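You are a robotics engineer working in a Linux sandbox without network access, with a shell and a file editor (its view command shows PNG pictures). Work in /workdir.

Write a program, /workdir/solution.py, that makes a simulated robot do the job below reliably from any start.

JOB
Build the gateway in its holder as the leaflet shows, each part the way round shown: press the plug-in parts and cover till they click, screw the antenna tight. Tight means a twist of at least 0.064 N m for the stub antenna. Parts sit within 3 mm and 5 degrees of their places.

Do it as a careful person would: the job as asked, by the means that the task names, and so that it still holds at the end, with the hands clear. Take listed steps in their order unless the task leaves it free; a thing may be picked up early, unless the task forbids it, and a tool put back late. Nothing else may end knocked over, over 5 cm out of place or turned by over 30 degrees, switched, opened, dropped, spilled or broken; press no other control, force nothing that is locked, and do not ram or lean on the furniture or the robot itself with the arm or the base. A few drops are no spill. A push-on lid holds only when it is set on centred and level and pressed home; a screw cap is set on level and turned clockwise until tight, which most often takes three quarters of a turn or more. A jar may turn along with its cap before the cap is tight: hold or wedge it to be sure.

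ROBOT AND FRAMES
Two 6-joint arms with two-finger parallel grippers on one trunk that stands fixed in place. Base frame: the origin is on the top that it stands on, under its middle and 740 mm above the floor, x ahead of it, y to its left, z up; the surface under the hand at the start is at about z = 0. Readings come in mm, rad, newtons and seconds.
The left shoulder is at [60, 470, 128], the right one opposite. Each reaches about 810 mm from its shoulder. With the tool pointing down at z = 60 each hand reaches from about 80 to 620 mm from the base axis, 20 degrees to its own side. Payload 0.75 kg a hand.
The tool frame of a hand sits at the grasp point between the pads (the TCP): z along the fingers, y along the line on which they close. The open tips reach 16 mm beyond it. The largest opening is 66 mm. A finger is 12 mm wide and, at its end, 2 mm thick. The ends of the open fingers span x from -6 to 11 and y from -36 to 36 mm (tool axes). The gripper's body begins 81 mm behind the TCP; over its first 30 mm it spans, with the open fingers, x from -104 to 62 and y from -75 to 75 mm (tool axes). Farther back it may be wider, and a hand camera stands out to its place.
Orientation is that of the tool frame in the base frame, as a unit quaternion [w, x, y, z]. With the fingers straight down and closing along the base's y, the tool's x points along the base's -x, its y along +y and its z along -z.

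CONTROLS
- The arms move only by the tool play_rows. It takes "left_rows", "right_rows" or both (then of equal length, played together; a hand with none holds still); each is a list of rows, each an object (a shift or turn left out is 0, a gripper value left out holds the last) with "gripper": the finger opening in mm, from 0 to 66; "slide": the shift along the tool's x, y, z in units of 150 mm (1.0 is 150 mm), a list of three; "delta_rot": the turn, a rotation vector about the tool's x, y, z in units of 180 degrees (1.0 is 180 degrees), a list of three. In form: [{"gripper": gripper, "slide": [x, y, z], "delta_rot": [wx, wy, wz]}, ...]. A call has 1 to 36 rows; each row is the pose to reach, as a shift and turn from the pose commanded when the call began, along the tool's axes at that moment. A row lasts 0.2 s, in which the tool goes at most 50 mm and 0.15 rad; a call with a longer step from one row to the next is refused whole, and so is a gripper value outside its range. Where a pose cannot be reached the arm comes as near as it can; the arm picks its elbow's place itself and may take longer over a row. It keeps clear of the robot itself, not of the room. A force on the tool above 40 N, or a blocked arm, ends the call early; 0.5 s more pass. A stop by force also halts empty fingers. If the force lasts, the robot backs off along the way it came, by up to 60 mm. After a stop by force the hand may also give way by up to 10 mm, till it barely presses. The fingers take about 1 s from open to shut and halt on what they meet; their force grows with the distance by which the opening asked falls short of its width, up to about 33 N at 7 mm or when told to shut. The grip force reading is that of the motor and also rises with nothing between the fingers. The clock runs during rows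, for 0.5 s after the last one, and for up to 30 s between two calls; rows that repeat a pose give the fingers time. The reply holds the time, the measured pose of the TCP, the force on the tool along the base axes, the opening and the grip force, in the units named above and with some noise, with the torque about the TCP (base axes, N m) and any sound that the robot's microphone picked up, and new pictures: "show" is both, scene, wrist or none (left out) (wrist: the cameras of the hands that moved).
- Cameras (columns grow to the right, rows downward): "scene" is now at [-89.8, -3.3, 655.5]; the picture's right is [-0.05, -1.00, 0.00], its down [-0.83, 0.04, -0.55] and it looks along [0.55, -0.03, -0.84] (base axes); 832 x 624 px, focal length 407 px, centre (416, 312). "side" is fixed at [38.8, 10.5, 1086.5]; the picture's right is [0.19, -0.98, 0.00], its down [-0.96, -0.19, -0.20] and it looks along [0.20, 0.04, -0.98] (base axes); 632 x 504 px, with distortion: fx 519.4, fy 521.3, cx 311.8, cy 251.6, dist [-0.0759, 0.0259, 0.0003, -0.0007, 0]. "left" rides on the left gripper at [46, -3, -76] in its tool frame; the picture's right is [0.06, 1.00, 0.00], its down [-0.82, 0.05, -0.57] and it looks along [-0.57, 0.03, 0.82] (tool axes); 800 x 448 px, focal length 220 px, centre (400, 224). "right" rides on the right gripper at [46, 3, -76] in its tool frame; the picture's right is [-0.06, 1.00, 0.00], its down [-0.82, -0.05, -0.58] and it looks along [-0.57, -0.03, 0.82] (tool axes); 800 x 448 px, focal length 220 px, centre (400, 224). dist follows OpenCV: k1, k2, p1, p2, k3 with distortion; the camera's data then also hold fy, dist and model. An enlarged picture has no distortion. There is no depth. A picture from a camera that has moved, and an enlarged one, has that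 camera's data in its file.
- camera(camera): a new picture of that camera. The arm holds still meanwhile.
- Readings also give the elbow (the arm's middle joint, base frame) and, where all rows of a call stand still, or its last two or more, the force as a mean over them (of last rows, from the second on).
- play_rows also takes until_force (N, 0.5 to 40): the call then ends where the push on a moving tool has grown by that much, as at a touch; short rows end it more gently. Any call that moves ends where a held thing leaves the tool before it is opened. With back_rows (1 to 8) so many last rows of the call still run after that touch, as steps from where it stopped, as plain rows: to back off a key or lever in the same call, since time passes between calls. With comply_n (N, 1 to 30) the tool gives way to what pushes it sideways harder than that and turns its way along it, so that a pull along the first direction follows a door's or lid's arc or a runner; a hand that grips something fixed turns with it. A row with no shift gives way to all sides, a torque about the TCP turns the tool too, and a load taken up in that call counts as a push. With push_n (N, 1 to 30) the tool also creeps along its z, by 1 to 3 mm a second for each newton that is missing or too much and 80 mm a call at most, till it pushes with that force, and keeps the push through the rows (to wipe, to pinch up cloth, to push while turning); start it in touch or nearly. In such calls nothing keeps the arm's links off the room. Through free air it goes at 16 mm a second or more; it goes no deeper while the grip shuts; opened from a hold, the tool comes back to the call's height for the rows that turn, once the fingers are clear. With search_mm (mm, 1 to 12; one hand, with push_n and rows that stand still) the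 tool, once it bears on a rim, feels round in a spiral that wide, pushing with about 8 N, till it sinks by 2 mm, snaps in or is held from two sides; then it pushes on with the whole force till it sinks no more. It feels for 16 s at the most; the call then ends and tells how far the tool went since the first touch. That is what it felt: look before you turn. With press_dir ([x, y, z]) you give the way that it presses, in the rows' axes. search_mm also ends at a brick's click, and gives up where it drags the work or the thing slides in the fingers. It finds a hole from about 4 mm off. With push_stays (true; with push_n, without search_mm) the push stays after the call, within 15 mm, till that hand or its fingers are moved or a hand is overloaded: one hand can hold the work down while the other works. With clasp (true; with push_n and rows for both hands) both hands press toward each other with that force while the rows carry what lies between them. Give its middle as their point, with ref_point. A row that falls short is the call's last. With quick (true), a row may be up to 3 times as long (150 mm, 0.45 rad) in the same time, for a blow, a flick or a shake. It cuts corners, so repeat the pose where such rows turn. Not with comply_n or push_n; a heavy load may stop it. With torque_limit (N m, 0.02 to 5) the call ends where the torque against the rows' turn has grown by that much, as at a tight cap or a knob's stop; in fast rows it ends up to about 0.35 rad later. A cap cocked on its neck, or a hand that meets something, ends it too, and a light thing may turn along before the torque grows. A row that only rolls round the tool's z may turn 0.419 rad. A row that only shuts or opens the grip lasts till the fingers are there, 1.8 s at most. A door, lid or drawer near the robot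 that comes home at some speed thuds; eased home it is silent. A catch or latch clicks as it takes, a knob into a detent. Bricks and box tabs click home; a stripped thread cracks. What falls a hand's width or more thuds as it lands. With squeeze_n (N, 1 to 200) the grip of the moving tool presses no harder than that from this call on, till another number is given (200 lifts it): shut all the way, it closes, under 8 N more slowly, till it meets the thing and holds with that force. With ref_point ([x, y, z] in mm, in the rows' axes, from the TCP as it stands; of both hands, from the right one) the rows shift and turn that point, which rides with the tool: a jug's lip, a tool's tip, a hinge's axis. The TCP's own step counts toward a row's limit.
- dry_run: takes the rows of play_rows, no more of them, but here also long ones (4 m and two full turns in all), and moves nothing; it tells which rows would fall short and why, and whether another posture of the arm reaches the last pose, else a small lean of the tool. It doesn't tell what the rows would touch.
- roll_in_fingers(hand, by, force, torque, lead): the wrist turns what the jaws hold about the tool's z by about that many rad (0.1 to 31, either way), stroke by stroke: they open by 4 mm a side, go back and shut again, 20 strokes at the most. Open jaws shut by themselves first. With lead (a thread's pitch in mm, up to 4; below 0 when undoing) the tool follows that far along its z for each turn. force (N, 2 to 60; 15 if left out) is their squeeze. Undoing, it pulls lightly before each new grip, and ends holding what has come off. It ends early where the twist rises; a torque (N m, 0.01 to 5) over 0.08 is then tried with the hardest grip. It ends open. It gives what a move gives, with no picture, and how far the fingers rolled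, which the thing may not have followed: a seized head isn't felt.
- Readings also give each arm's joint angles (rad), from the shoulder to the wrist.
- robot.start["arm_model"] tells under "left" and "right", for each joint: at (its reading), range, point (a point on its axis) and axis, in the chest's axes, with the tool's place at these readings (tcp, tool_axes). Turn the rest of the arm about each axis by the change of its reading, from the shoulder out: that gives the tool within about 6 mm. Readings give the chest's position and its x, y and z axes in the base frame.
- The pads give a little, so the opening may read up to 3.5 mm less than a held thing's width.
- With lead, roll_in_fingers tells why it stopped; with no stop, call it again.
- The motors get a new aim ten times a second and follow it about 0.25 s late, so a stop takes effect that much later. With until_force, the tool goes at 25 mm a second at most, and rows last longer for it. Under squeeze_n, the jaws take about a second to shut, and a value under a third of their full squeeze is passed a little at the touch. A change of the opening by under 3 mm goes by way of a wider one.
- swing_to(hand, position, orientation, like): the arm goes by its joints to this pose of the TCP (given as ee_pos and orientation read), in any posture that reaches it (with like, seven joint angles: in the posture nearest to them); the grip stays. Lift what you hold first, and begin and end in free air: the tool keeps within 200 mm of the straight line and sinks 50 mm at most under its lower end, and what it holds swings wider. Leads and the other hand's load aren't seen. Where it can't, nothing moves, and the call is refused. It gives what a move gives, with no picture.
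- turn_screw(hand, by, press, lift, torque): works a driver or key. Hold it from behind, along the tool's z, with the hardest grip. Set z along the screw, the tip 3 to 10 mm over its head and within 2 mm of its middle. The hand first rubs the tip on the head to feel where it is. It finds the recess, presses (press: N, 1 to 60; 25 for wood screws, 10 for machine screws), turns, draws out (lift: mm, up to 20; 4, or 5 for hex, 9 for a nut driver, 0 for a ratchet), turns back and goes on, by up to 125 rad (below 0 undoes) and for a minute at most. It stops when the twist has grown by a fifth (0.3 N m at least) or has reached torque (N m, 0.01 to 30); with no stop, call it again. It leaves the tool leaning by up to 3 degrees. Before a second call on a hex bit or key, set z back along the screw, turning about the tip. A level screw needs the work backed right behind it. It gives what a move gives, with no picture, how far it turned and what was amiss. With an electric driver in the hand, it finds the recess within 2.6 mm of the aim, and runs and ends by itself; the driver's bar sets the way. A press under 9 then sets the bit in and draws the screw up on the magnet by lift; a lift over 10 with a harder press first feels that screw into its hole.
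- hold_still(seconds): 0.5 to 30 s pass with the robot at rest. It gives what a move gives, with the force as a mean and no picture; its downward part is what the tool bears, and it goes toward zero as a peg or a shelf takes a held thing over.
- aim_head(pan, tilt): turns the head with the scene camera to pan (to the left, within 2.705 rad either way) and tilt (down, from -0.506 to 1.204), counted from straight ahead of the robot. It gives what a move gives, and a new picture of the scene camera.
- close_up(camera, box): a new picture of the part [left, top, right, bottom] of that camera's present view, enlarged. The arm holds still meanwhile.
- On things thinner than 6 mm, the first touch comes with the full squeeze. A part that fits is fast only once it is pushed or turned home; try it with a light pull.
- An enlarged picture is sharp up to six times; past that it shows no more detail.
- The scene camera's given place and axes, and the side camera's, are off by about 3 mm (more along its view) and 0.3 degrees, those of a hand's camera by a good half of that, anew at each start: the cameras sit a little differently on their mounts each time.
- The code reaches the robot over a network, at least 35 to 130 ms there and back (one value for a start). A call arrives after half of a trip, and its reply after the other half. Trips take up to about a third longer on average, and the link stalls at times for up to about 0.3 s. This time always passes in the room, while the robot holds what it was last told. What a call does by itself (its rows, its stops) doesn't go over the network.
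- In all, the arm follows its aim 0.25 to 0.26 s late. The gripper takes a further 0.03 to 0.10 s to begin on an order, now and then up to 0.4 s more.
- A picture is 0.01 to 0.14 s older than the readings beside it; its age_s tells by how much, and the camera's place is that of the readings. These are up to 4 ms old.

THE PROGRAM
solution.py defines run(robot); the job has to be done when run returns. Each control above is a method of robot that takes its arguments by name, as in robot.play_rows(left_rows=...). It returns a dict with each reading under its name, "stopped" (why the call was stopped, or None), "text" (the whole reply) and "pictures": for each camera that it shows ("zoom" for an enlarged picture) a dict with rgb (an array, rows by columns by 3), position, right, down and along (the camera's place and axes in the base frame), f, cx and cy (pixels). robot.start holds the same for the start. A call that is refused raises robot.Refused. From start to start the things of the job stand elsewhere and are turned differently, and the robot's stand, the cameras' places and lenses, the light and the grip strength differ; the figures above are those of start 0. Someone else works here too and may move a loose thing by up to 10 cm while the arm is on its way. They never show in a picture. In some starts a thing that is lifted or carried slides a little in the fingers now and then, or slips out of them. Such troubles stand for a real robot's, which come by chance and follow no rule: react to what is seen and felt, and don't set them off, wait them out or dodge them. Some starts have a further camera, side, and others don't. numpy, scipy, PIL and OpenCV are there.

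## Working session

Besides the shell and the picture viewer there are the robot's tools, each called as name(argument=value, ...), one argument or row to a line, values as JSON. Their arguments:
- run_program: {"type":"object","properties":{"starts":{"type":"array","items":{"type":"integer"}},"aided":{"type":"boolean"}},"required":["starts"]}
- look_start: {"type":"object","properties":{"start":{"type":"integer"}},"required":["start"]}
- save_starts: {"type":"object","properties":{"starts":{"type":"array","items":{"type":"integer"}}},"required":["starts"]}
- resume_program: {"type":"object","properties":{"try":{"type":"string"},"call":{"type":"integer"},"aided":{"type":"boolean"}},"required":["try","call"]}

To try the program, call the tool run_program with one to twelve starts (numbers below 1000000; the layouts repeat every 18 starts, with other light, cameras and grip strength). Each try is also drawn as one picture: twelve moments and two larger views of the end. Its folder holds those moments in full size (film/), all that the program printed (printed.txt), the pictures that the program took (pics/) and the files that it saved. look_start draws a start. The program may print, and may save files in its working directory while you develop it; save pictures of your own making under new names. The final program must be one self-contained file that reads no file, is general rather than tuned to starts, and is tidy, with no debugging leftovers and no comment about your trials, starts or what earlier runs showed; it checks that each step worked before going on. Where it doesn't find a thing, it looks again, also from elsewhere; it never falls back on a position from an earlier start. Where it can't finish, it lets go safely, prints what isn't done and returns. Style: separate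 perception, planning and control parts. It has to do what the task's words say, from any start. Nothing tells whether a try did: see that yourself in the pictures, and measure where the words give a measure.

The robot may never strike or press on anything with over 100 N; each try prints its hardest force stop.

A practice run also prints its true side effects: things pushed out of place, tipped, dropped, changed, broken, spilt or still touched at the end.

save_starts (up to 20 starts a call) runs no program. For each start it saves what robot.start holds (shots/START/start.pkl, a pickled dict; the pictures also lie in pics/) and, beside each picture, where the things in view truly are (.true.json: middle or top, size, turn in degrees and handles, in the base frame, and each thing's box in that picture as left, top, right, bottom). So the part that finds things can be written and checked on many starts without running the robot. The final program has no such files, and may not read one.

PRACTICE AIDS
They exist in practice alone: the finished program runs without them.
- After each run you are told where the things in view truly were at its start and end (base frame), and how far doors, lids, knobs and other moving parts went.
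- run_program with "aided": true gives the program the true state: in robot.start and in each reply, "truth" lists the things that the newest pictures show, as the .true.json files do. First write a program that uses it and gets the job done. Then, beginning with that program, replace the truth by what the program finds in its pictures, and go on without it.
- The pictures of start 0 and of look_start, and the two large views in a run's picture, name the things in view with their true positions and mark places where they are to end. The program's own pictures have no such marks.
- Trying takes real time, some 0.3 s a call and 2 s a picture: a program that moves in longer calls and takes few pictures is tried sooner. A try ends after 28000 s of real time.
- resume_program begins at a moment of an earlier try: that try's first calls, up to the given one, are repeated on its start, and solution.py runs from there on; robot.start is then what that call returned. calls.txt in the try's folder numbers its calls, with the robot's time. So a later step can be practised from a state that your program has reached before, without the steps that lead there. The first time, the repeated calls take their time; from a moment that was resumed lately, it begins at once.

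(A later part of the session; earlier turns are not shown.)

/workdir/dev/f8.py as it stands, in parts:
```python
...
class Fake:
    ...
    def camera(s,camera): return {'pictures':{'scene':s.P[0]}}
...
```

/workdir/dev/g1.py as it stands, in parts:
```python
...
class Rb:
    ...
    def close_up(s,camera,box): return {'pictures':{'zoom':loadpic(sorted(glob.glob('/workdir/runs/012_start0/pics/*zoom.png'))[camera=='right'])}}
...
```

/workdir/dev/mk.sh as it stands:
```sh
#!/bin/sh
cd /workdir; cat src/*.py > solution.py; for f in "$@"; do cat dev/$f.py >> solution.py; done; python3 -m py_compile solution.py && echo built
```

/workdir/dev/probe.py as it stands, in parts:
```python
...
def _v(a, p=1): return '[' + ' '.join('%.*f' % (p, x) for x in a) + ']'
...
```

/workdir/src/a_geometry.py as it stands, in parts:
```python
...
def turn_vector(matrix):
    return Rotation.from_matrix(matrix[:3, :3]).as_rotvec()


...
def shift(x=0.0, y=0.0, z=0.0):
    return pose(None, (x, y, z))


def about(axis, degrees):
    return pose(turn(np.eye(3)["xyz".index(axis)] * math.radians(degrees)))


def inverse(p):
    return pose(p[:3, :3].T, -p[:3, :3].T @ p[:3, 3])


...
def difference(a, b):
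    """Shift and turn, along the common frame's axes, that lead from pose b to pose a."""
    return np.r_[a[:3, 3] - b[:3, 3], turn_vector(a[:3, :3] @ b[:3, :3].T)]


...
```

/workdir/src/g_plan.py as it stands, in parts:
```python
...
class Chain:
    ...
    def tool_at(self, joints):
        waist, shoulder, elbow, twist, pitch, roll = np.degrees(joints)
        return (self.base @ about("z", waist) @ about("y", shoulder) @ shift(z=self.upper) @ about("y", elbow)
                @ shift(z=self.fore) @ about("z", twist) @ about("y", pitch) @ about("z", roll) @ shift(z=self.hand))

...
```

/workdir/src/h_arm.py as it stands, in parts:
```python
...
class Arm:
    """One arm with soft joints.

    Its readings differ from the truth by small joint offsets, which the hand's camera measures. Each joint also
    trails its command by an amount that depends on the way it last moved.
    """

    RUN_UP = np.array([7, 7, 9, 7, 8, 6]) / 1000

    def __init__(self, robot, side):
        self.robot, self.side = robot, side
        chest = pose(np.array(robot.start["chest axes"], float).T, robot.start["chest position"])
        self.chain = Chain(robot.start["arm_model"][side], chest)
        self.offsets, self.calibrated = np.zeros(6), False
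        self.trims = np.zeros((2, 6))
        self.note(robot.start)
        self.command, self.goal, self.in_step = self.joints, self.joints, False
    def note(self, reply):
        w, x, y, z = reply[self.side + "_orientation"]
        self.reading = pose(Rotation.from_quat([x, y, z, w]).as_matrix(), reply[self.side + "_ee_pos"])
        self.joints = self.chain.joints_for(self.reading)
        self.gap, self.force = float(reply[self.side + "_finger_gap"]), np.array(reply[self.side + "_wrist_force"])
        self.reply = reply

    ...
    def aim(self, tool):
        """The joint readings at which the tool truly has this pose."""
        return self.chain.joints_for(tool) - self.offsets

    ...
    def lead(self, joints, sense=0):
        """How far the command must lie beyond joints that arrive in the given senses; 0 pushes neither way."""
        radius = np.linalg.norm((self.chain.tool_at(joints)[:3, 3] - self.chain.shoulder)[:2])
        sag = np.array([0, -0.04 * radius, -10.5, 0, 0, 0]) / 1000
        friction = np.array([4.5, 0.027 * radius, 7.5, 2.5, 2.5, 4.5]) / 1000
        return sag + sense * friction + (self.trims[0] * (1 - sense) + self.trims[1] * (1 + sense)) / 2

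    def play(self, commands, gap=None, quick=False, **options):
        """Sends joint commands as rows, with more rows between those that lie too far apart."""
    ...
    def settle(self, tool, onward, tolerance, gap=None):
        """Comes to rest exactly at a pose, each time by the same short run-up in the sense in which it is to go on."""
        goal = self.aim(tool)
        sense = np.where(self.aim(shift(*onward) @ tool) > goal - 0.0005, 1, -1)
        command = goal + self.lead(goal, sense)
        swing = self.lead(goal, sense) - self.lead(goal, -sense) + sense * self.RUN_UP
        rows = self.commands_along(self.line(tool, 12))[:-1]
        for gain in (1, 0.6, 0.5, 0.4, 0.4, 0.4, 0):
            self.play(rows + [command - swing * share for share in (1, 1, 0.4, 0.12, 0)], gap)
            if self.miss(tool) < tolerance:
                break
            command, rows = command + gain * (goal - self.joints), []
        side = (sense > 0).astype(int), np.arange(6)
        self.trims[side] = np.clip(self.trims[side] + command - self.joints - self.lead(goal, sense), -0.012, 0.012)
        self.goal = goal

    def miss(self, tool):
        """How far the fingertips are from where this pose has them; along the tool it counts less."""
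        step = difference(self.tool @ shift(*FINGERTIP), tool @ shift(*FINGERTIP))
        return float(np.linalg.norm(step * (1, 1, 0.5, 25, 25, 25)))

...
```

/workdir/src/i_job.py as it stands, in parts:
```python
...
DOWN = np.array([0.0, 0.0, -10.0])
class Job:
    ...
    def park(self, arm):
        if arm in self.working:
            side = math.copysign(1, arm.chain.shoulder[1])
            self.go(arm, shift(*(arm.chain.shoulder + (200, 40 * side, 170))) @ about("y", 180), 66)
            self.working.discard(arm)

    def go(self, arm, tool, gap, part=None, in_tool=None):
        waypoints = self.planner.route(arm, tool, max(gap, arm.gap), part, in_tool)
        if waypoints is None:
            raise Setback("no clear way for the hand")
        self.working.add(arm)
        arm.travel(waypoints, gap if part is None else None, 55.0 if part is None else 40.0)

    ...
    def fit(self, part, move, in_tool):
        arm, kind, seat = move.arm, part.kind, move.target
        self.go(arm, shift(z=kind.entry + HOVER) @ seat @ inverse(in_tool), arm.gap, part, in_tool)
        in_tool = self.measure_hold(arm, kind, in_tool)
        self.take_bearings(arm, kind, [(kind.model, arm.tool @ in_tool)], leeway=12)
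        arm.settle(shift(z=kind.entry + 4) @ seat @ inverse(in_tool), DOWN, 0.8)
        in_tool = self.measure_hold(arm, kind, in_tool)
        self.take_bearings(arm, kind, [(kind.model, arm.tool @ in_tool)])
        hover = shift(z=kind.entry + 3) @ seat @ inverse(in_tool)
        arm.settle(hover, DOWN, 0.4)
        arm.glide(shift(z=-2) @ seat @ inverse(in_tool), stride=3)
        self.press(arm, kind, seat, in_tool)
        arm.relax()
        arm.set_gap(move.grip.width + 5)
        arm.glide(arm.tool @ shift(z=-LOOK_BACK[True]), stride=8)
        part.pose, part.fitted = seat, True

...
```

run_program(
  starts=[0],
  aided=true,
)

```text
start 0: the program ran to its end; ended at 104 s after 50 calls; force stops 0; side effects: none; picture: runs/016_start0/film.png
truly, at the start (base frame, mm): main board middle [116.0, 268.0, 16.0], turned -177.0 degrees; radio module middle [247.0, -271.0, 13.0], turned 177.0 degrees; input module middle [424.0, -56.0, 7.0], turned -85.0 degrees; relay middle [458.0, -233.0, 8.0], turned 176.0 degrees; relay middle [411.0, 48.0, 8.0], turned 66.0 degrees; backup cell middle [413.0, 101.0, 7.0], turned 47.0 degrees; gateway cover middle [366.0, 261.0, 19.0], turned 9.0 degrees; signal terminal middle [449.0, -4.0, 13.0], turned -156.0 degrees; power terminal middle [150.0, -278.0, 13.0], turned 110.0 degrees; stub antenna middle [371.0, -360.0, 35.0], turned -92.0 degrees; gateway housing middle [279.0, 0.0, 16.0], turned -90.0 degrees; gateway leaflet middle [613.0, 55.0, 133.0], turned -96.0 degrees; kitting mat middle [299.0, -282.0, 8.0], turned -92.0 degrees
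truly, at the end (base frame, mm): main board middle [116.0, 268.0, 16.0], turned -177.0 degrees; radio module middle [247.0, -271.0, 13.0], turned 177.0 degrees; input module middle [424.0, -56.0, 7.0], turned -85.0 degrees; relay middle [458.0, -233.0, 8.0], turned 176.0 degrees; relay middle [411.0, 48.0, 8.0], turned 66.0 degrees; backup cell middle [413.0, 101.0, 7.0], turned 47.0 degrees; gateway cover middle [366.0, 261.0, 19.0], turned 9.0 degrees; signal terminal middle [449.0, -4.0, 13.0], turned -156.0 degrees; power terminal middle [150.0, -278.0, 13.0], turned 110.0 degrees; stub antenna middle [371.0, -360.0, 35.0], turned -92.0 degrees; kitting mat middle [299.0, -282.0, 8.0], turned -92.0 degrees
-0.7 1.1 0.4 4.3] [-0.6 -0.5 -0.9]
    l err [4.8 1.8 0.7 0.9 -0.6 2.3] lead [8.7 -2.6 -0.4 1.2 -0.9 4.5] [-1.1 -0.7 0.6]
 47.2  settle x7 [-1.1 -0.7 0.6][-0.1 0.0 -0.1]
    l err [2.7 0.4 0.0 1.3 -3.0 -0.1] lead [4.7 -2.2 -0.4 0.7 -3.9 -0.1] [-1.0 0.2 0.1]
    l err [3.4 1.7 -1.2 0.0 -0.4 1.4] lead [5.4 -0.9 -1.7 -0.6 -1.3 1.4] [-0.9 0.1 0.1]
    l err [0.6 -1.8 6.1 3.3 -7.7 -4.9] lead [2.7 -17.7 -11.9 2.7 -5.2 -4.9] [-0.5 -0.7 1.2]
    r err [-2.5 1.4 -8.8 -0.3 3.5 0.4] lead [2.0 -5.8 -26.8 -0.3 1.0 -4.1] [-1.8 0.1 -1.9]
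    r err [-1.3 -4.6 -1.8 -2.2 4.6 -3.8] lead [3.2 -11.8 -4.8 0.3 2.1 0.7] [-0.7 0.9 -3.1]
    r err [1.7 -0.5 6.5 1.9 -8.2 3.0] lead [5.0 -12.3 1.7 2.2 -6.1 3.6] [0.9 -1.0 1.7]
    r err [1.1 2.1 -0.2 4.1 -0.2 2.1] lead [5.4 -10.0 -1.1 5.6 -3.0 4.5] [1.1 -0.9 1.1]
    r err [1.3 5.3 -5.4 -1.7 4.2 1.4] lead [6.1 -5.7 -6.4 1.8 1.3 4.9] [0.2 -0.3 1.3]
    r err [-3.5 4.3 -9.9 0.4 11.6 -2.1] lead [1.9 -4.6 -13.1 3.3 10.4 2.0] [-1.2 1.4 -0.6]
    r err [-2.8 -5.8 9.1 1.6 -9.4 -2.9] lead [1.2 -13.0 1.9 4.6 -5.9 0.3] [-1.0 0.7 -0.5]
    r err [2.5 -3.2 6.6 -2.1 -5.3 -0.1] lead [5.3 -12.8 3.1 1.5 -5.6 1.9] [0.9 -0.4 0.2]
 73.3  settle x7 [0.9 -0.4 0.2][0.0 0.2 -0.2]
    r err [2.1 -0.5 -7.5 -2.3 4.1 -0.4] lead [2.5 -13.2 -4.4 -2.8 -1.4 -1.7] [-0.1 -1.2 -2.5]
    r err [2.1 2.7 -2.7 -2.2 -1.9 -0.4] lead [2.5 -10.0 0.4 -2.7 -7.5 -1.7] [0.0 -1.1 0.7]
    r err [2.0 -1.4 6.8 2.0 -5.6 -0.9] lead [2.4 -38.3 -11.2 1.5 -3.1 -2.2] [1.3 -0.8 1.3]
    r err [-2.0 1.6 -6.1 2.0 3.9 6.0] lead [3.3 -30.3 -3.0 1.5 -1.7 7.9] [-0.9 -0.5 -1.0]
    r err [-1.0 6.2 -10.0 -0.1 10.2 0.5] lead [4.3 -5.6 -6.9 1.4 4.6 2.4] [-0.7 -0.3 0.1]
    r err [0.4 -2.0 2.0 2.7 -5.0 -0.4] lead [4.8 -7.6 -4.9 4.2 -0.4 1.9] [0.4 -0.8 -0.4]
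    r err [-2.2 -0.7 4.0 -0.0 -3.3 -2.2] lead [2.4 -7.5 -1.7 3.1 -1.7 -0.1] [-0.7 0.9 0.8]
    r err [-1.6 0.6 0.7 -1.4 1.2 -4.0] lead [1.9 -6.5 -3.0 1.7 1.2 -3.0] [-0.7 0.9 0.5]
    r err [1.2 -1.4 2.3 -0.0 -0.9 1.2] lead [4.1 -8.3 -1.2 2.5 -0.5 0.6] [0.7 0.1 0.0]
    r err [-0.3 -2.3 -4.3 2.0 6.0 -1.0] lead [3.0 -9.7 -6.8 4.5 6.0 -1.1] [0.1 -0.3 -2.3]
    r err [0.3 2.6 -3.6 -0.0 1.0 3.1] lead [3.5 -5.8 -7.9 3.3 3.5 2.6] [-0.2 -0.7 0.2]
 94.2  settle x7 [-0.2 -0.7 0.2][0.0 -0.0 0.2]
    r err [0.9 -0.8 2.1 -3.3 -4.5 2.0] lead [0.5 -6.6 -5.8 -2.9 -1.0 1.1] [-0.3 -0.2 0.2]
    r err [0.9 -1.2 4.6 -2.7 -4.7 1.8] lead [0.4 -7.0 -3.3 -2.3 -1.2 0.9] [0.1 0.4 0.7]
    r err [1.2 0.4 0.1 -2.6 -1.8 1.8] lead [0.7 -31.6 -17.9 -2.2 0.7 0.9] [-0.1 -0.3 0.2]
```

```bash
cd /workdir; head -24 runs/016_start0/printed.txt; cat runs/016_start0/calls.txt | sed -n 5,16p | cut -c1-200
```

```text
    l err [4.7 -1.3 0.3 1.2 3.6 -2.6] lead [0.2 -8.1 -17.7 1.2 1.1 -7.1] [-2.1 -1.8 -0.6]
    l err [0.3 -7.1 -0.8 0.9 -0.3 -2.7] lead [4.8 -13.8 -3.8 3.4 -2.8 1.8] [-0.6 0.5 -3.9]
    l err [-1.5 4.2 -0.5 1.0 5.3 1.1] lead [3.3 -9.7 -4.4 4.4 2.5 2.9] [1.0 -0.8 2.0]
    l err [1.2 1.8 1.3 -3.3 -0.0 3.4] lead [5.2 -9.6 -2.8 0.7 0.3 5.8] [0.2 -0.4 1.3]
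    l err [1.0 2.6 -4.9 -2.6 3.5 3.0] lead [5.5 -7.9 -8.4 -0.3 3.9 7.1] [-0.2 0.4 -0.1]
    l err [0.3 3.8 -5.7 -2.1 7.5 0.8] lead [5.3 -5.6 -11.2 -0.8 9.3 6.2] [0.3 -0.1 0.3]
    l err [2.4 -1.1 -1.7 -1.2 0.3 1.2] lead [7.5 -9.0 -9.5 -0.8 5.1 6.9] [-1.1 -0.0 -1.1]
    l err [-1.4 1.3 5.2 1.2 -3.9 -1.6] lead [4.7 -7.0 -3.2 1.2 1.0 4.5] [0.7 -0.4 2.2]
 26.3  settle x7 [0.7 -0.4 2.2][-0.2 0.0 0.0]
    l err [-1.4 2.1 -8.5 0.0 6.4 -1.4] lead [-1.3 -5.0 -11.7 -0.7 7.4 -1.4] [0.3 1.1 -1.4]
    l err [-1.3 0.3 -3.3 1.2 5.6 -1.7] lead [-1.2 -6.8 -6.5 0.6 6.5 -1.7] [0.5 -0.0 -0.8]
    l err [-0.6 -1.4 0.8 1.9 1.3 -0.9] lead [-0.5 -36.1 -17.2 1.2 3.8 -0.8] [0.1 -0.4 -0.5]
    l err [-2.0 3.1 1.3 0.5 1.9 -2.2] lead [-6.5 -12.8 -1.9 -0.2 2.8 2.4] [0.7 -0.7 1.1]
    l err [1.4 2.8 0.9 -0.4 0.7 -0.4] lead [6.1 -0.6 -2.3 0.8 1.7 4.2] [0.0 -0.7 0.9]
    l err [-2.1 -1.5 2.6 2.2 -1.9 -5.3] lead [4.0 -2.1 0.3 3.0 -0.2 -1.1] [0.3 -0.4 0.3]
    l err [-1.5 -3.1 0.2 0.4 -1.5 2.3] lead [3.4 -4.6 -0.6 2.5 -0.9 3.3] [0.1 0.5 -0.7]
    l err [-4.3 -2.1 0.8 0.4 -3.2 -6.5] lead [-0.2 -5.1 0.1 2.7 -3.3 -4.3] [0.7 0.8 -0.3]
    l err [1.6 3.3 -2.7 -6.6 1.7 3.2] lead [4.0 -0.6 -3.1 -4.2 0.2 2.8] [0.5 0.7 0.1]
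    l err [2.2 -4.5 0.7 1.3 1.2 3.5] lead [5.2 -7.1 -0.7 1.1 0.4 4.3] [-0.6 -0.5 -0.9]
    l err [4.8 1.8 0.7 0.9 -0.6 2.3] lead [8.7 -2.6 -0.4 1.2 -0.9 4.5] [-1.1 -0.7 0.6]
 47.2  settle x7 [-1.1 -0.7 0.6][-0.1 0.0 -0.1]
    l err [2.7 0.4 0.0 1.3 -3.0 -0.1] lead [4.7 -2.2 -0.4 0.7 -3.9 -0.1] [-1.0 0.2 0.1]
    l err [3.4 1.7 -1.2 0.0 -0.4 1.4] lead [5.4 -0.9 -1.7 -0.6 -1.3 1.4] [-0.9 0.1 0.1]
    l err [0.6 -1.8 6.1 3.3 -7.7 -4.9] lead [2.7 -17.7 -11.9 2.7 -5.2 -4.9] [-0.5 -0.7 1.2]
5 14.3 s play_rows
6 16.4 s play_rows
7 18.1 s play_rows
8 19.7 s play_rows
9 21.3 s play_rows
10 23.0 s play_rows
11 24.6 s play_rows
12 26.3 s play_rows
13 27.7 s play_rows
14 29.4 s play_rows
15 31.6 s play_rows
16 35.3 s play_rows
```

```bash
cd /workdir; cat > dev/x4.py <<'E'
import pickle
def run(robot):
    j=Job(robot); rng=np.random.default_rng(0); L=[]
    for a in j.arms: j.park(a)
    Ts=[shift(250,160,90)@about('z',30)@about('y',180),shift(400,-120,90)@about('z',90)@about('y',180)]
    for a,T in zip(j.arms,Ts): j.go(a,T,30)
    def both(seqs):
        kw={}
        for a,seq in zip(j.arms,seqs):
            o=inverse(a.chain.tool_at(a.command)); st=[o@a.chain.tool_at(c) for c in seq]
            kw[a.side+'_rows']=[{"slide": (s[:3, 3] / 150).tolist(), "delta_rot": (turn_vector(s) / math.pi).tolist()} for s in st]; a.command=seq[-1]
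        r=robot.play_rows(**kw)
        for a in j.arms: a.note(r)
    s=np.array([1,1,1,1,-1,1]); one=s*1e-3
    def pats(a,g):
        f=a.lead(g,s)-a.lead(g,0)
        return dict(fast=[-2*f-8*one]*2+[-f-4*one,0*f],
          slow=[-2*f-8*one]*3+[-k*one for k in range(8,-1,-1)],
          slow2=[-2*f-k*one for k in (0,3,6,9,12,12)]+[-k*one for k in (13,10,8,6,4,3,2,1,.5,0)],
          dither=[-f+(-1)**k*(f+(8-1.5*k)*one) for k in range(8)]+[-f],
          dither2=[-f+(-1)**(k//2)*(f+(6-.75*k)*one) for k in range(12)]+[-f],
          big=[-2*f-20*one]*2+[-k*one for k in (20,15,10,6,3,1,0)])
    G=[a.aim(T) for a,T in zip(j.arms,Ts)]
    for name in pats(j.arms[0],G[0]):
        for i in range(11):
            d=rng.normal(0,.003,6)
            C=[g+d+a.lead(g,s) for a,g in zip(j.arms,G)]
            both([[c+o for o in pats(a,g)[name]] for a,g,c in zip(j.arms,G,C)])
            for a,g in zip(j.arms,G): L.append((name,a.side,d,a.joints-g-d,difference(a.tool,a.chain.tool_at(g+d)),np.array(a.reply[a.side+'_joint angles'])))
        for h in('left','right'):
            E=np.array([l[3] for l in L if l[0]==name and l[1]==h])[1:]; X=np.array([l[4] for l in L if l[0]==name and l[1]==h])[1:]
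            print(name,h[0],'mean',_v(E.mean(0)*1000),'sd',_v(E.std(0)*1000),'xyz',_v(X[:,:3].std(0),2),_v(X[:,3:].std(0)*1000))
    pickle.dump(L,open('L.pkl','wb'))
E
dev/mk.sh probe x4
```

```text
built
```

run_program(
  starts=[0],
  aided=true,
)

```text
start 0: the program ran to its end; ended at 199 s after 72 calls; force stops 0; side effects: none; picture: runs/017_start0/film.png
truly, at the start (base frame, mm): main board middle [116.0, 268.0, 16.0], turned -177.0 degrees; radio module middle [247.0, -271.0, 13.0], turned 177.0 degrees; input module middle [424.0, -56.0, 7.0], turned -85.0 degrees; relay middle [458.0, -233.0, 8.0], turned 176.0 degrees; relay middle [411.0, 48.0, 8.0], turned 66.0 degrees; backup cell middle [413.0, 101.0, 7.0], turned 47.0 degrees; gateway cover middle [366.0, 261.0, 19.0], turned 9.0 degrees; signal terminal middle [449.0, -4.0, 13.0], turned -156.0 degrees; power terminal middle [150.0, -278.0, 13.0], turned 110.0 degrees; stub antenna middle [371.0, -360.0, 35.0], turned -92.0 degrees; gateway housing middle [279.0, 0.0, 16.0], turned -90.0 degrees; gateway leaflet middle [613.0, 55.0, 133.0], turned -96.0 degrees; kitting mat middle [299.0, -282.0, 8.0], turned -92.0 degrees
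truly, at the end (base frame, mm): main board middle [116.0, 268.0, 16.0], turned -177.0 degrees; radio module middle [247.0, -271.0, 13.0], turned 177.0 degrees; input module middle [424.0, -56.0, 7.0], turned -85.0 degrees; relay middle [458.0, -233.0, 8.0], turned 176.0 degrees; relay middle [411.0, 48.0, 8.0], turned 66.0 degrees; backup cell middle [413.0, 101.0, 7.0], turned 47.0 degrees; gateway cover middle [366.0, 261.0, 19.0], turned 9.0 degrees; signal terminal middle [449.0, -4.0, 13.0], turned -156.0 degrees; power terminal middle [150.0, -278.0, 13.0], turned 110.0 degrees; stub antenna middle [371.0, -360.0, 35.0], turned -92.0 degrees; gateway housing middle [279.0, 0.0, 16.0], turned -90.0 degrees; kitting mat middle [299.0, -282.0, 8.0], turned -92.0 degrees; gateway leaflet middle [613.0, 55.0, 133.0], turned -96.0 degrees
fast l mean [-0.2 -1.6 1.3 -0.3 -4.6 0.4] sd [2.2 1.4 2.2 1.8 2.3 3.0] xyz [0.53 0.57 0.55] [2.0 2.0 2.3]
fast r mean [0.8 1.2 -0.0 -1.0 -3.3 0.4] sd [1.4 2.1 2.9 1.8 2.7 2.3] xyz [0.58 0.37 0.60] [1.4 2.4 1.9]
slow l mean [-0.3 0.3 1.1 1.6 -5.2 -0.7] sd [1.4 1.5 1.6 2.0 2.3 2.3] xyz [0.37 0.55 0.63] [2.7 2.4 2.8]
slow r mean [-0.2 2.1 0.5 -2.0 -1.5 -0.8] sd [1.0 1.3 2.2 1.4 1.8 2.4] xyz [0.52 0.38 0.78] [1.8 1.7 1.9]
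slow2 l mean [0.8 1.7 0.6 -1.1 -2.1 1.3] sd [1.3 1.3 2.1 2.2 2.6 3.5] xyz [0.22 0.55 0.38] [2.2 2.4 2.4]
slow2 r mean [-0.1 2.5 1.1 -1.5 -1.6 -0.3] sd [1.1 1.9 2.1 3.0 2.3 1.4] xyz [0.48 0.35 0.70] [2.4 3.1 1.8]
dither l mean [1.7 0.3 -0.7 -0.3 -1.5 0.1] sd [1.8 2.7 2.3 1.0 1.9 2.5] xyz [0.56 0.51 1.04] [2.6 1.5 2.1]
dither r mean [-0.1 2.3 -2.1 0.2 1.1 -1.7] sd [1.7 3.2 3.6 0.9 3.0 3.0] xyz [0.99 0.58 1.53] [3.4 3.1 1.7]
dither2 l mean [0.1 1.1 -3.1 0.1 -1.4 0.9] sd [1.1 1.7 1.8 1.3 2.9 3.3] xyz [0.62 0.67 0.42] [2.6 1.6 2.7]
dither2 r mean [-0.3 -0.2 -2.9 -0.2 1.2 -1.7] sd [1.0 1.8 3.4 1.1 3.6 2.0] xyz [0.74 0.32 1.30] [2.3 1.8 2.2]
big l mean [-0.8 -0.0 1.0 0.9 -5.0 -0.2] sd [0.9 1.4 1.8 1.5 1.9 2.5] xyz [0.34 0.43 0.64] [2.0 1.9 2.5]
big r mean [-0.2 1.4 -0.8 -2.4 -1.0 -0.0] sd [1.4 1.4 2.8 2.5 2.9 2.5] xyz [0.49 0.32 0.49] [2.1 2.2 1.1]
```

```bash
cd /workdir; python3 - <<'E'
s=open('src/h_arm.py').read()
s=s.replace('''    RUN_UP = np.array([7, 7, 9, 7, 8, 6]) / 1000
''','''    RUN_UP = 0.008
''')
a=s.index("        for gain in (1, 0.6"); b=s.index("    def miss(")
s=s[:a]+'''        for gain in (0.8, 0.6, 0.5, 0.4, 0.4, 0.4, 0.4):
            self.play(rows + [command - swing * share for share in (1, 1, 0.5, 0)], gap)
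            command, rows = command + gain * (goal - self.joints), []
            if self.miss(tool) < tolerance:
                break
        side = (sense > 0).astype(int), np.arange(6)
        self.trims[side] = np.clip(self.trims[side] + 0.7 * (command - goal - self.lead(goal, sense)), -0.012, 0.012)
        self.goal = goal

'''+s[b:]
s=s.replace("step * (1, 1, 0.5, 25, 25, 25)","step * (1, 1, 0.4, 20, 20, 20)").replace("along the tool it counts less","their height counts less")
open('src/h_arm.py','w').write(s)
s=open('src/i_job.py').read()
s=s.replace("DOWN, 0.8)","DOWN, 1.5)").replace("arm.settle(hover, DOWN, 0.4)","arm.settle(hover, DOWN, 0.65)")
open('src/i_job.py','w').write(s)
E
dev/mk.sh probe x1
```

```text
built
```

run_program(
  starts=[0],
  aided=true,
)

```text
start 0: the program crashed; ended at 83 s after 55 calls; force stops 0; side effects: gw input is still touched; picture: runs/018_start0/film.png
truly, at the start (base frame, mm): main board middle [116.0, 268.0, 16.0], turned -177.0 degrees; radio module middle [247.0, -271.0, 13.0], turned 177.0 degrees; input module middle [424.0, -56.0, 7.0], turned -85.0 degrees; relay middle [458.0, -233.0, 8.0], turned 176.0 degrees; relay middle [411.0, 48.0, 8.0], turned 66.0 degrees; backup cell middle [413.0, 101.0, 7.0], turned 47.0 degrees; gateway cover middle [366.0, 261.0, 19.0], turned 9.0 degrees; signal terminal middle [449.0, -4.0, 13.0], turned -156.0 degrees; power terminal middle [150.0, -278.0, 13.0], turned 110.0 degrees; stub antenna middle [371.0, -360.0, 35.0], turned -92.0 degrees; gateway housing middle [279.0, 0.0, 16.0], turned -90.0 degrees; gateway leaflet middle [613.0, 55.0, 133.0], turned -96.0 degrees; kitting mat middle [299.0, -282.0, 8.0], turned -92.0 degrees
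truly, at the end (base frame, mm): main board middle [281.0, 0.0, 33.0], turned -90.0 degrees; radio module middle [247.0, -271.0, 13.0], turned 177.0 degrees; input module middle [425.0, -56.0, 7.0], turned -85.0 degrees; relay middle [458.0, -233.0, 8.0], turned 176.0 degrees; relay middle [411.0, 48.0, 8.0], turned 66.0 degrees; backup cell middle [413.0, 101.0, 7.0], turned 47.0 degrees; gateway cover middle [366.0, 261.0, 19.0], turned 9.0 degrees; signal terminal middle [449.0, -4.0, 13.0], turned -156.0 degrees; power terminal middle [150.0, -278.0, 13.0], turned 110.0 degrees; stub antenna middle [371.0, -360.0, 35.0], turned -92.0 degrees; gateway housing middle [279.0, 0.0, 16.0], turned -90.0 degrees; gateway leaflet middle [613.0, 55.0, 133.0], turned -96.0 degrees; kitting mat middle [299.0, -282.0, 8.0], turned -92.0 degrees
  9.6 plan main board [115 262 0] left w28 open44 tilt0 seat cost 0.0 0.2s
 23.2  fixed o001 0.85 n373 [-3.6 -4.6 -0.2][-2.4 -0.7 1.6] doubt [0.19 0.32]
 27.8  lying o002 [-2.9 -7.2 9.3] turn 0 lean 0.1 low 9.2
 27.8 plan main board [112 254 9] left w28 open44 tilt0 seat cost 0.0 0.2s
 31.8  settle x2 [-0.2 -0.1 -0.7][-0.1 -0.2 0.3]
 41.9  held o003 0.84 [-0.1 0.0 1.7][-0.1 -0.1 -0.0] doubt [0.09 0.28] gap 27.0
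 41.9  fixed o004 0.96 n54 [0.2 -0.0 -1.6][0.0 0.0 -0.0] doubt [14.00 2.99]
 44.4  settle x1 [-1.1 0.1 -2.2][0.0 -0.0 -0.2]
 44.4  held o005 0.81 [-0.1 -0.0 -0.0][0.0 -0.2 0.0] doubt [0.09 0.28] gap 27.0
 44.4  fixed o006 0.84 n115 [0.8 -1.1 0.9][-0.3 0.5 -0.2] doubt [0.71 0.32]
 49.4  settle x3 [0.5 -0.2 0.9][-0.3 0.2 0.1]
 51.4 down [0.2 -1.1 4.2][-0.4 -0.1 -0.1] F [-0.5 3.1 8.2] [0.39 -0.12 0.04] dq [0 1 -1 1 -8 -1] gap 27.0
 52.8 press 5 [0.3 -1.6 4.1][-0.6 -0.3 -0.2] F [-1.7 3.3 11.5] [0.46 -0.23 0.01] dq [1 5 0 -1 -10 -1] gap 27.0
 54.2 press 8 [0.2 -1.8 4.1][-0.7 -0.2 -0.2] F [0.3 -0.5 16.7] [0.54 -0.04 0.02] dq [1 9 5 1 -17 -2] gap 27.0
 54.2  held o007 0.77 [0.9 0.2 -0.2][-0.9 3.4 0.0] doubt [0.09 0.27] gap 27.0
 58.8 plan input module [425 -61 -5] right w22 open38 tilt0 seat cost 0.3 0.1s
 68.2  fixed o008 0.74 n592 [7.9 0.5 1.8][-2.2 0.9 0.1] doubt [0.19 0.22]
 71.4  lying o009 [-4.0 7.0 4.2] turn 2 lean 1.7 low -1.5
 71.4 plan input module [421 -54 -1] right w22 open38 tilt0 seat cost 0.9 0.1s
 74.6  settle x1 [-0.2 0.3 -1.7][-0.2 0.1 0.1]
 81.7  settle x4 [-0.3 -0.4 0.0][-0.1 0.0 0.1]
Traceback (most recent call last):
  File "solution.py", line 1618, in run
    j=Job(robot); j.parts=j.parts[:4]; j.do()
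                                       ~~~~^^
  File "solution.py", line 1412, in do
    self.advance(part)
    ~~~~~~~~~~~~^^^^^^
  File "solution.py", line 1468, in advance
    in_tool = self.pick(part, move)
  File "solution.py", line 1508, in pick
    self.check_grip(arm, move.grip)
    ~~~~~~~~~~~~~~~^^^^^^^^^^^^^^^^
  File "solution.py", line 1516, in check_grip
    raise Setback("the fingers do not hold the part as planned")
<run_path>.Setback: the fingers do not hold the part as planned
```

```bash
cd /workdir; cat dev/sheet.py; cd runs/018_start0; python3 ../../dev/sheet.py ../../view/a.png 2 800 o001* o002* o004* o006* o007* o009*; tail -3 calls.txt; ls film
```

```text
import sys
from PIL import Image, ImageDraw
def sheet(files,out,cols=2,w=None,crop=None,label=True):
    ims=[Image.open(f).convert('RGB') for f in files]
    if crop: ims=[im.crop(crop) for im in ims]
    if w: ims=[im.resize((w,int(im.height*w/im.width)),Image.LANCZOS) for im in ims]
    W=max(i.width for i in ims); H=max(i.height for i in ims)
    S=Image.new('RGB',(W*cols,H*((len(ims)+cols-1)//cols)))
    for k,im in enumerate(ims):
        if label: ImageDraw.Draw(im).text((4,2),'/'.join(files[k].split('/')[-3:]),fill=(255,255,0))
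        S.paste(im,((k%cols)*W,(k//cols)*H))
    S.save(out)
if __name__=='__main__':
    out,cols,w=sys.argv[1],int(sys.argv[2]),int(sys.argv[3])
    sheet(sys.argv[4:],out,cols,w or None)
53 80.3 s play_rows
54 81.7 s play_rows
55 82.8 s play_rows
00_0s.png
01_5s.png
02_15s.png
03_23s.png
04_30s.png
05_37s.png
06_48s.png
07_54s.png
08_64s.png
09_71s.png
10_83s.png
11_83s.png
```

View /workdir/view/a.png

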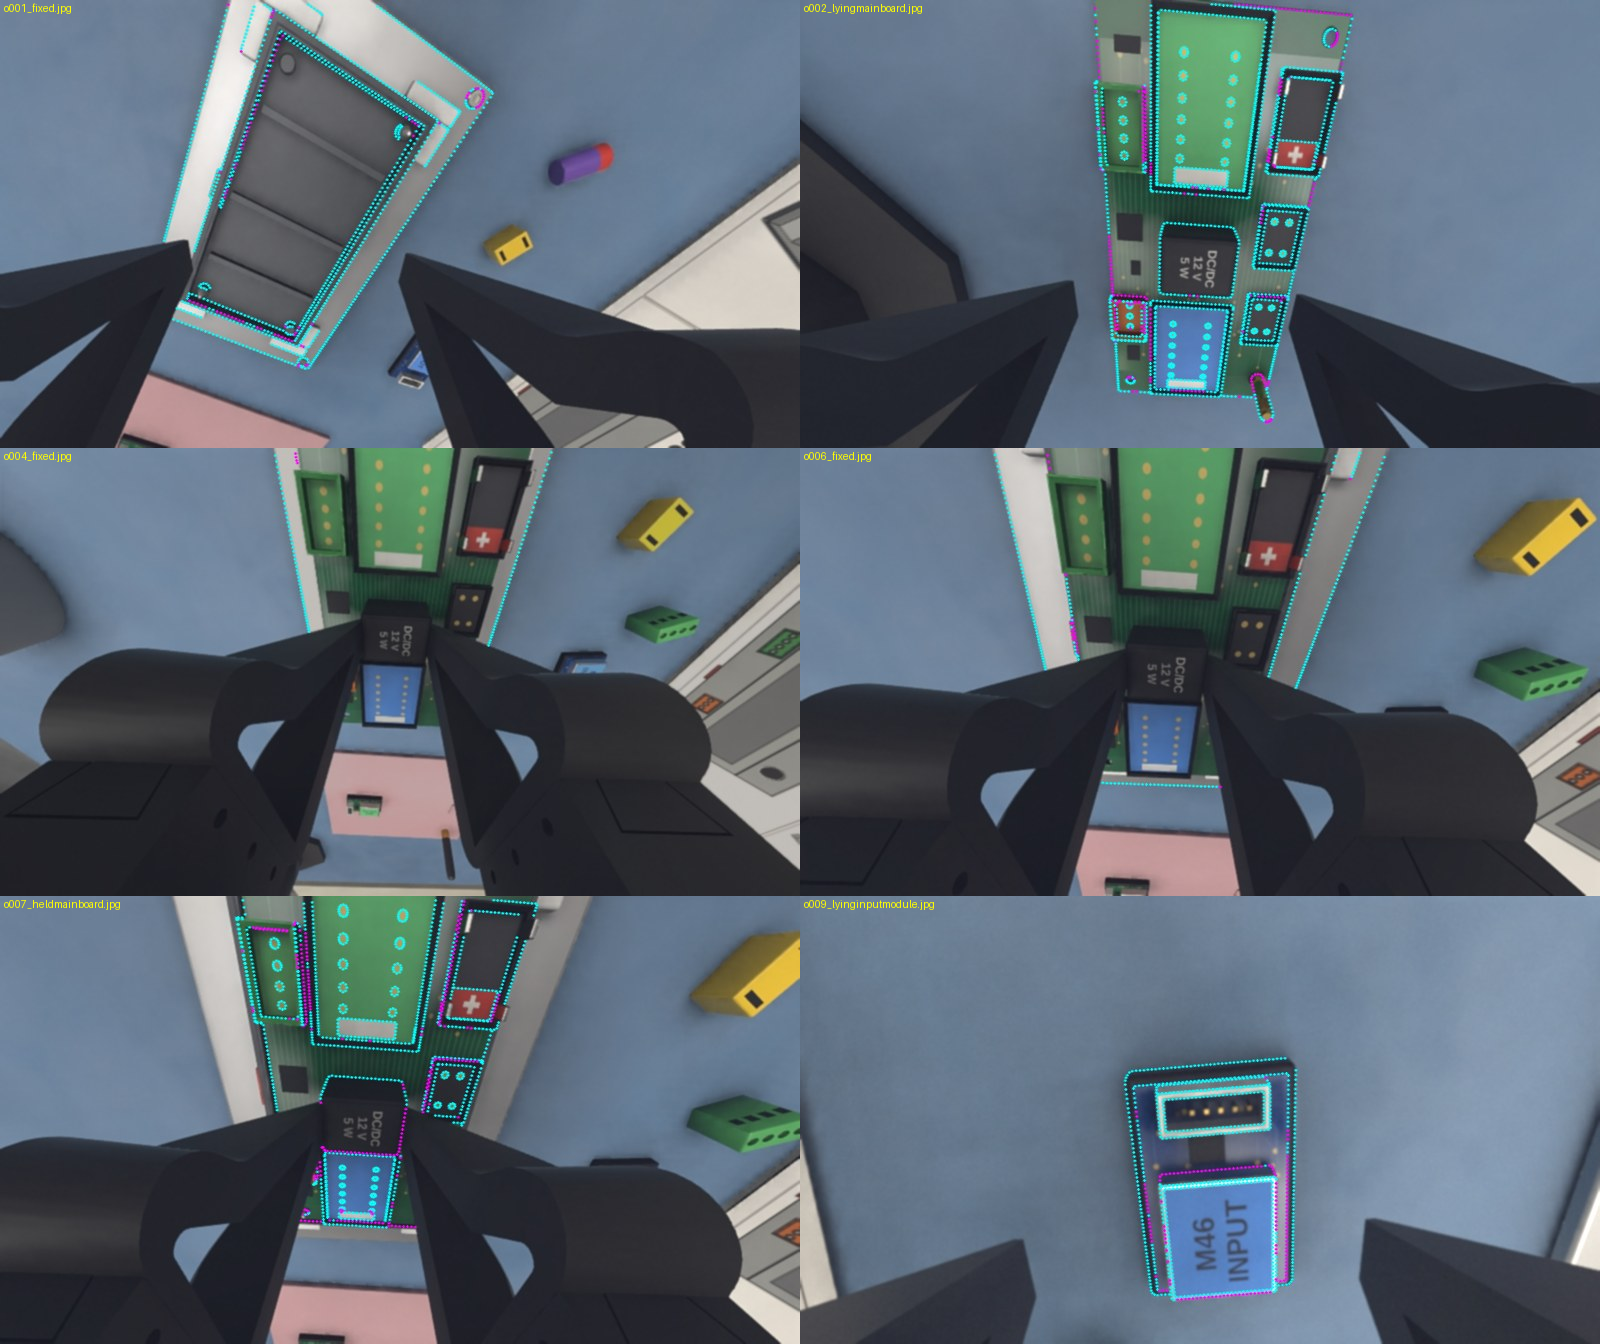

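```bash
cd /workdir; cat > dev/x2.py <<'E'
def run(robot):
    r=robot.start; print(r['right_finger_gap'],r['right_ee_pos'],r['right_wrist_force'])
    robot.close_up(camera='right',box=[300,120,500,232])
    robot.close_up(camera='scene',box=[345,295,475,392])
    robot.close_up(camera='side',box=[270,130,380,218])
    for t in robot.camera(camera='scene')['truth']:
        if 'board' in t['name'] or 'hous' in t['name'] or 'input' in t['name']: print(t)
E
dev/mk.sh x2; ls runs/012_start0 | head -30
```

```text
built
calls.txt
film
film.png
o001_fixed.jpg
o002_lyingmainboard.jpg
o003_heldmainboard.jpg
o004_fixed.jpg
o005_heldmainboard.jpg
o006_fixed.jpg
o007_heldmainboard.jpg
o008_fixed.jpg
o009_lyinginputmodule.jpg
pics
press.pkl
printed.txt
solution.py
```

resume_program(
  try="018_start0",
  call=55,
  aided=true,
)

```text
start 0: the program ran to its end; ended at 83 s after 4 calls; force stops 0; side effects: gw input is still touched; picture: runs/019_start0/film.png
truly, at the start (base frame, mm): main board middle [116.0, 268.0, 16.0], turned -177.0 degrees; radio module middle [247.0, -271.0, 13.0], turned 177.0 degrees; input module middle [424.0, -56.0, 7.0], turned -85.0 degrees; relay middle [458.0, -233.0, 8.0], turned 176.0 degrees; relay middle [411.0, 48.0, 8.0], turned 66.0 degrees; backup cell middle [413.0, 101.0, 7.0], turned 47.0 degrees; gateway cover middle [366.0, 261.0, 19.0], turned 9.0 degrees; signal terminal middle [449.0, -4.0, 13.0], turned -156.0 degrees; power terminal middle [150.0, -278.0, 13.0], turned 110.0 degrees; stub antenna middle [371.0, -360.0, 35.0], turned -92.0 degrees; gateway housing middle [279.0, 0.0, 16.0], turned -90.0 degrees; gateway leaflet middle [613.0, 55.0, 133.0], turned -96.0 degrees; kitting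 mat middle [299.0, -282.0, 8.0], turned -92.0 degrees
truly, at the end (base frame, mm): main board middle [281.0, 0.0, 33.0], turned -90.0 degrees; radio module middle [247.0, -271.0, 13.0], turned 177.0 degrees; input module middle [425.0, -56.0, 7.0], turned -85.0 degrees; relay middle [458.0, -233.0, 8.0], turned 176.0 degrees; relay middle [411.0, 48.0, 8.0], turned 66.0 degrees; backup cell middle [413.0, 101.0, 7.0], turned 47.0 degrees; gateway cover middle [366.0, 261.0, 19.0], turned 9.0 degrees; signal terminal middle [449.0, -4.0, 13.0], turned -156.0 degrees; power terminal middle [150.0, -278.0, 13.0], turned 110.0 degrees; stub antenna middle [371.0, -360.0, 35.0], turned -92.0 degrees; gateway housing middle [279.0, 0.0, 16.0], turned -90.0 degrees; gateway leaflet middle [613.0, 55.0, 133.0], turned -96.0 degrees; kitting mat middle [299.0, -282.0, 8.0], turned -92.0 degrees
30.7 [425.7, -48.8, 22.2] [2.4, 3.9, 3.2]
{'name': 'main board', 'centre': [281.0, 0.0, 33.0], 'size': [147.0, 77.0, 32.0], 'yaw': -90.0, 'tilt': 0, 'foot_top_z': [17.0, 49.0]}
{'name': 'input module', 'centre': [425.0, -56.0, 7.0], 'size': [46.0, 32.0, 14.0], 'yaw': -85.0, 'tilt': 0, 'foot_top_z': [0.0, 14.0]}
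{'name': 'gateway housing', 'centre': [279.0, 0.0, 16.0], 'size': [160.0, 92.0, 16.0], 'yaw': -90.0, 'tilt': 0, 'foot_top_z': [8.0, 24.0]}
```

```bash
cd /workdir/runs/019_start0; ls pics | tail; python3 ../../dev/sheet.py ../../view/a.png 2 700 $(ls pics/*zoom*.png | tail -3); cat ../012_start0/printed.txt | head -20
```

```text
070_zoom.json
070_zoom.png
071_zoom.json
071_zoom.png
072_zoom.json
072_zoom.png
073_scene.json
073_scene.png
  9.7 plan main board [115 262 0] left w28 open44 tilt0 seat cost 0.0 0.2s
 24.2  fixed o001 0.84 n373 [-3.7 -4.7 0.1][-2.5 -0.8 1.6] doubt [0.19 0.32]
 28.7  lying o002 [-3.2 -7.2 9.3] turn 0 lean 0.0 low 9.2
 28.7 plan main board [112 254 9] left w28 open44 tilt0 seat cost 0.1 0.2s
 31.6  settle x1 [0.2 -0.5 0.1][-0.2 0.1 0.0]
 41.5  held o003 0.84 [0.5 0.0 6.2][-0.1 0.9 -0.0] doubt [0.09 0.27] gap 27.0
 41.5  fixed o004 0.96 n56 [1.7 -0.1 -1.8][0.3 0.9 0.1] doubt [3.23 1.89]
 49.2  settle x4 [-0.5 -0.3 -0.4][0.0 0.2 -0.1]
 49.2  held o005 0.82 [0.0 0.0 -0.0][-0.1 0.1 -0.0] doubt [0.08 0.25] gap 27.0
 49.2  fixed o006 0.85 n116 [-0.8 -1.4 0.1][-0.3 -0.3 -0.1] doubt [0.74 0.35]
 58.3  settle x5 [0.4 1.2 -3.1][0.5 0.5 0.1]
 60.1 down [-0.1 0.3 3.0][-0.0 0.5 0.2] F [0.8 -3.0 10.7] [0.45 -0.04 -0.01] dq [3 -1 -4 3 -8 0] gap 27.0
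 61.4 press 5 [-0.0 -0.1 2.9][-0.3 0.4 0.2] F [0.5 -1.4 14.5] [0.46 0.22 -0.07] dq [3 4 -5 4 -9 0] gap 27.0
 62.6 press 8 [0.1 -0.0 2.9][-0.2 0.3 0.1] F [-1.3 4.3 14.2] [0.42 0.22 -0.10] dq [3 7 1 2 -18 -0] gap 27.0
 62.6  held o007 0.79 [0.0 0.4 -0.4][-1.1 -0.0 0.0] doubt [0.08 0.26] gap 27.0
 67.5 plan input module [425 -61 -5] right w22 open38 tilt0 seat cost 0.2 0.2s
 76.7  fixed o008 0.72 n585 [7.5 -0.5 2.4][-2.0 0.9 0.2] doubt [0.22 0.24]
 80.0  lying o009 [-3.7 7.3 3.5] turn 2 lean 1.9 low -2.4
 80.0 plan input module [421 -54 -2] right w22 open38 tilt0 seat cost 1.0 0.1s
 90.0  settle x5 [1.2 1.9 -0.6][0.5 -0.3 0.1]
```

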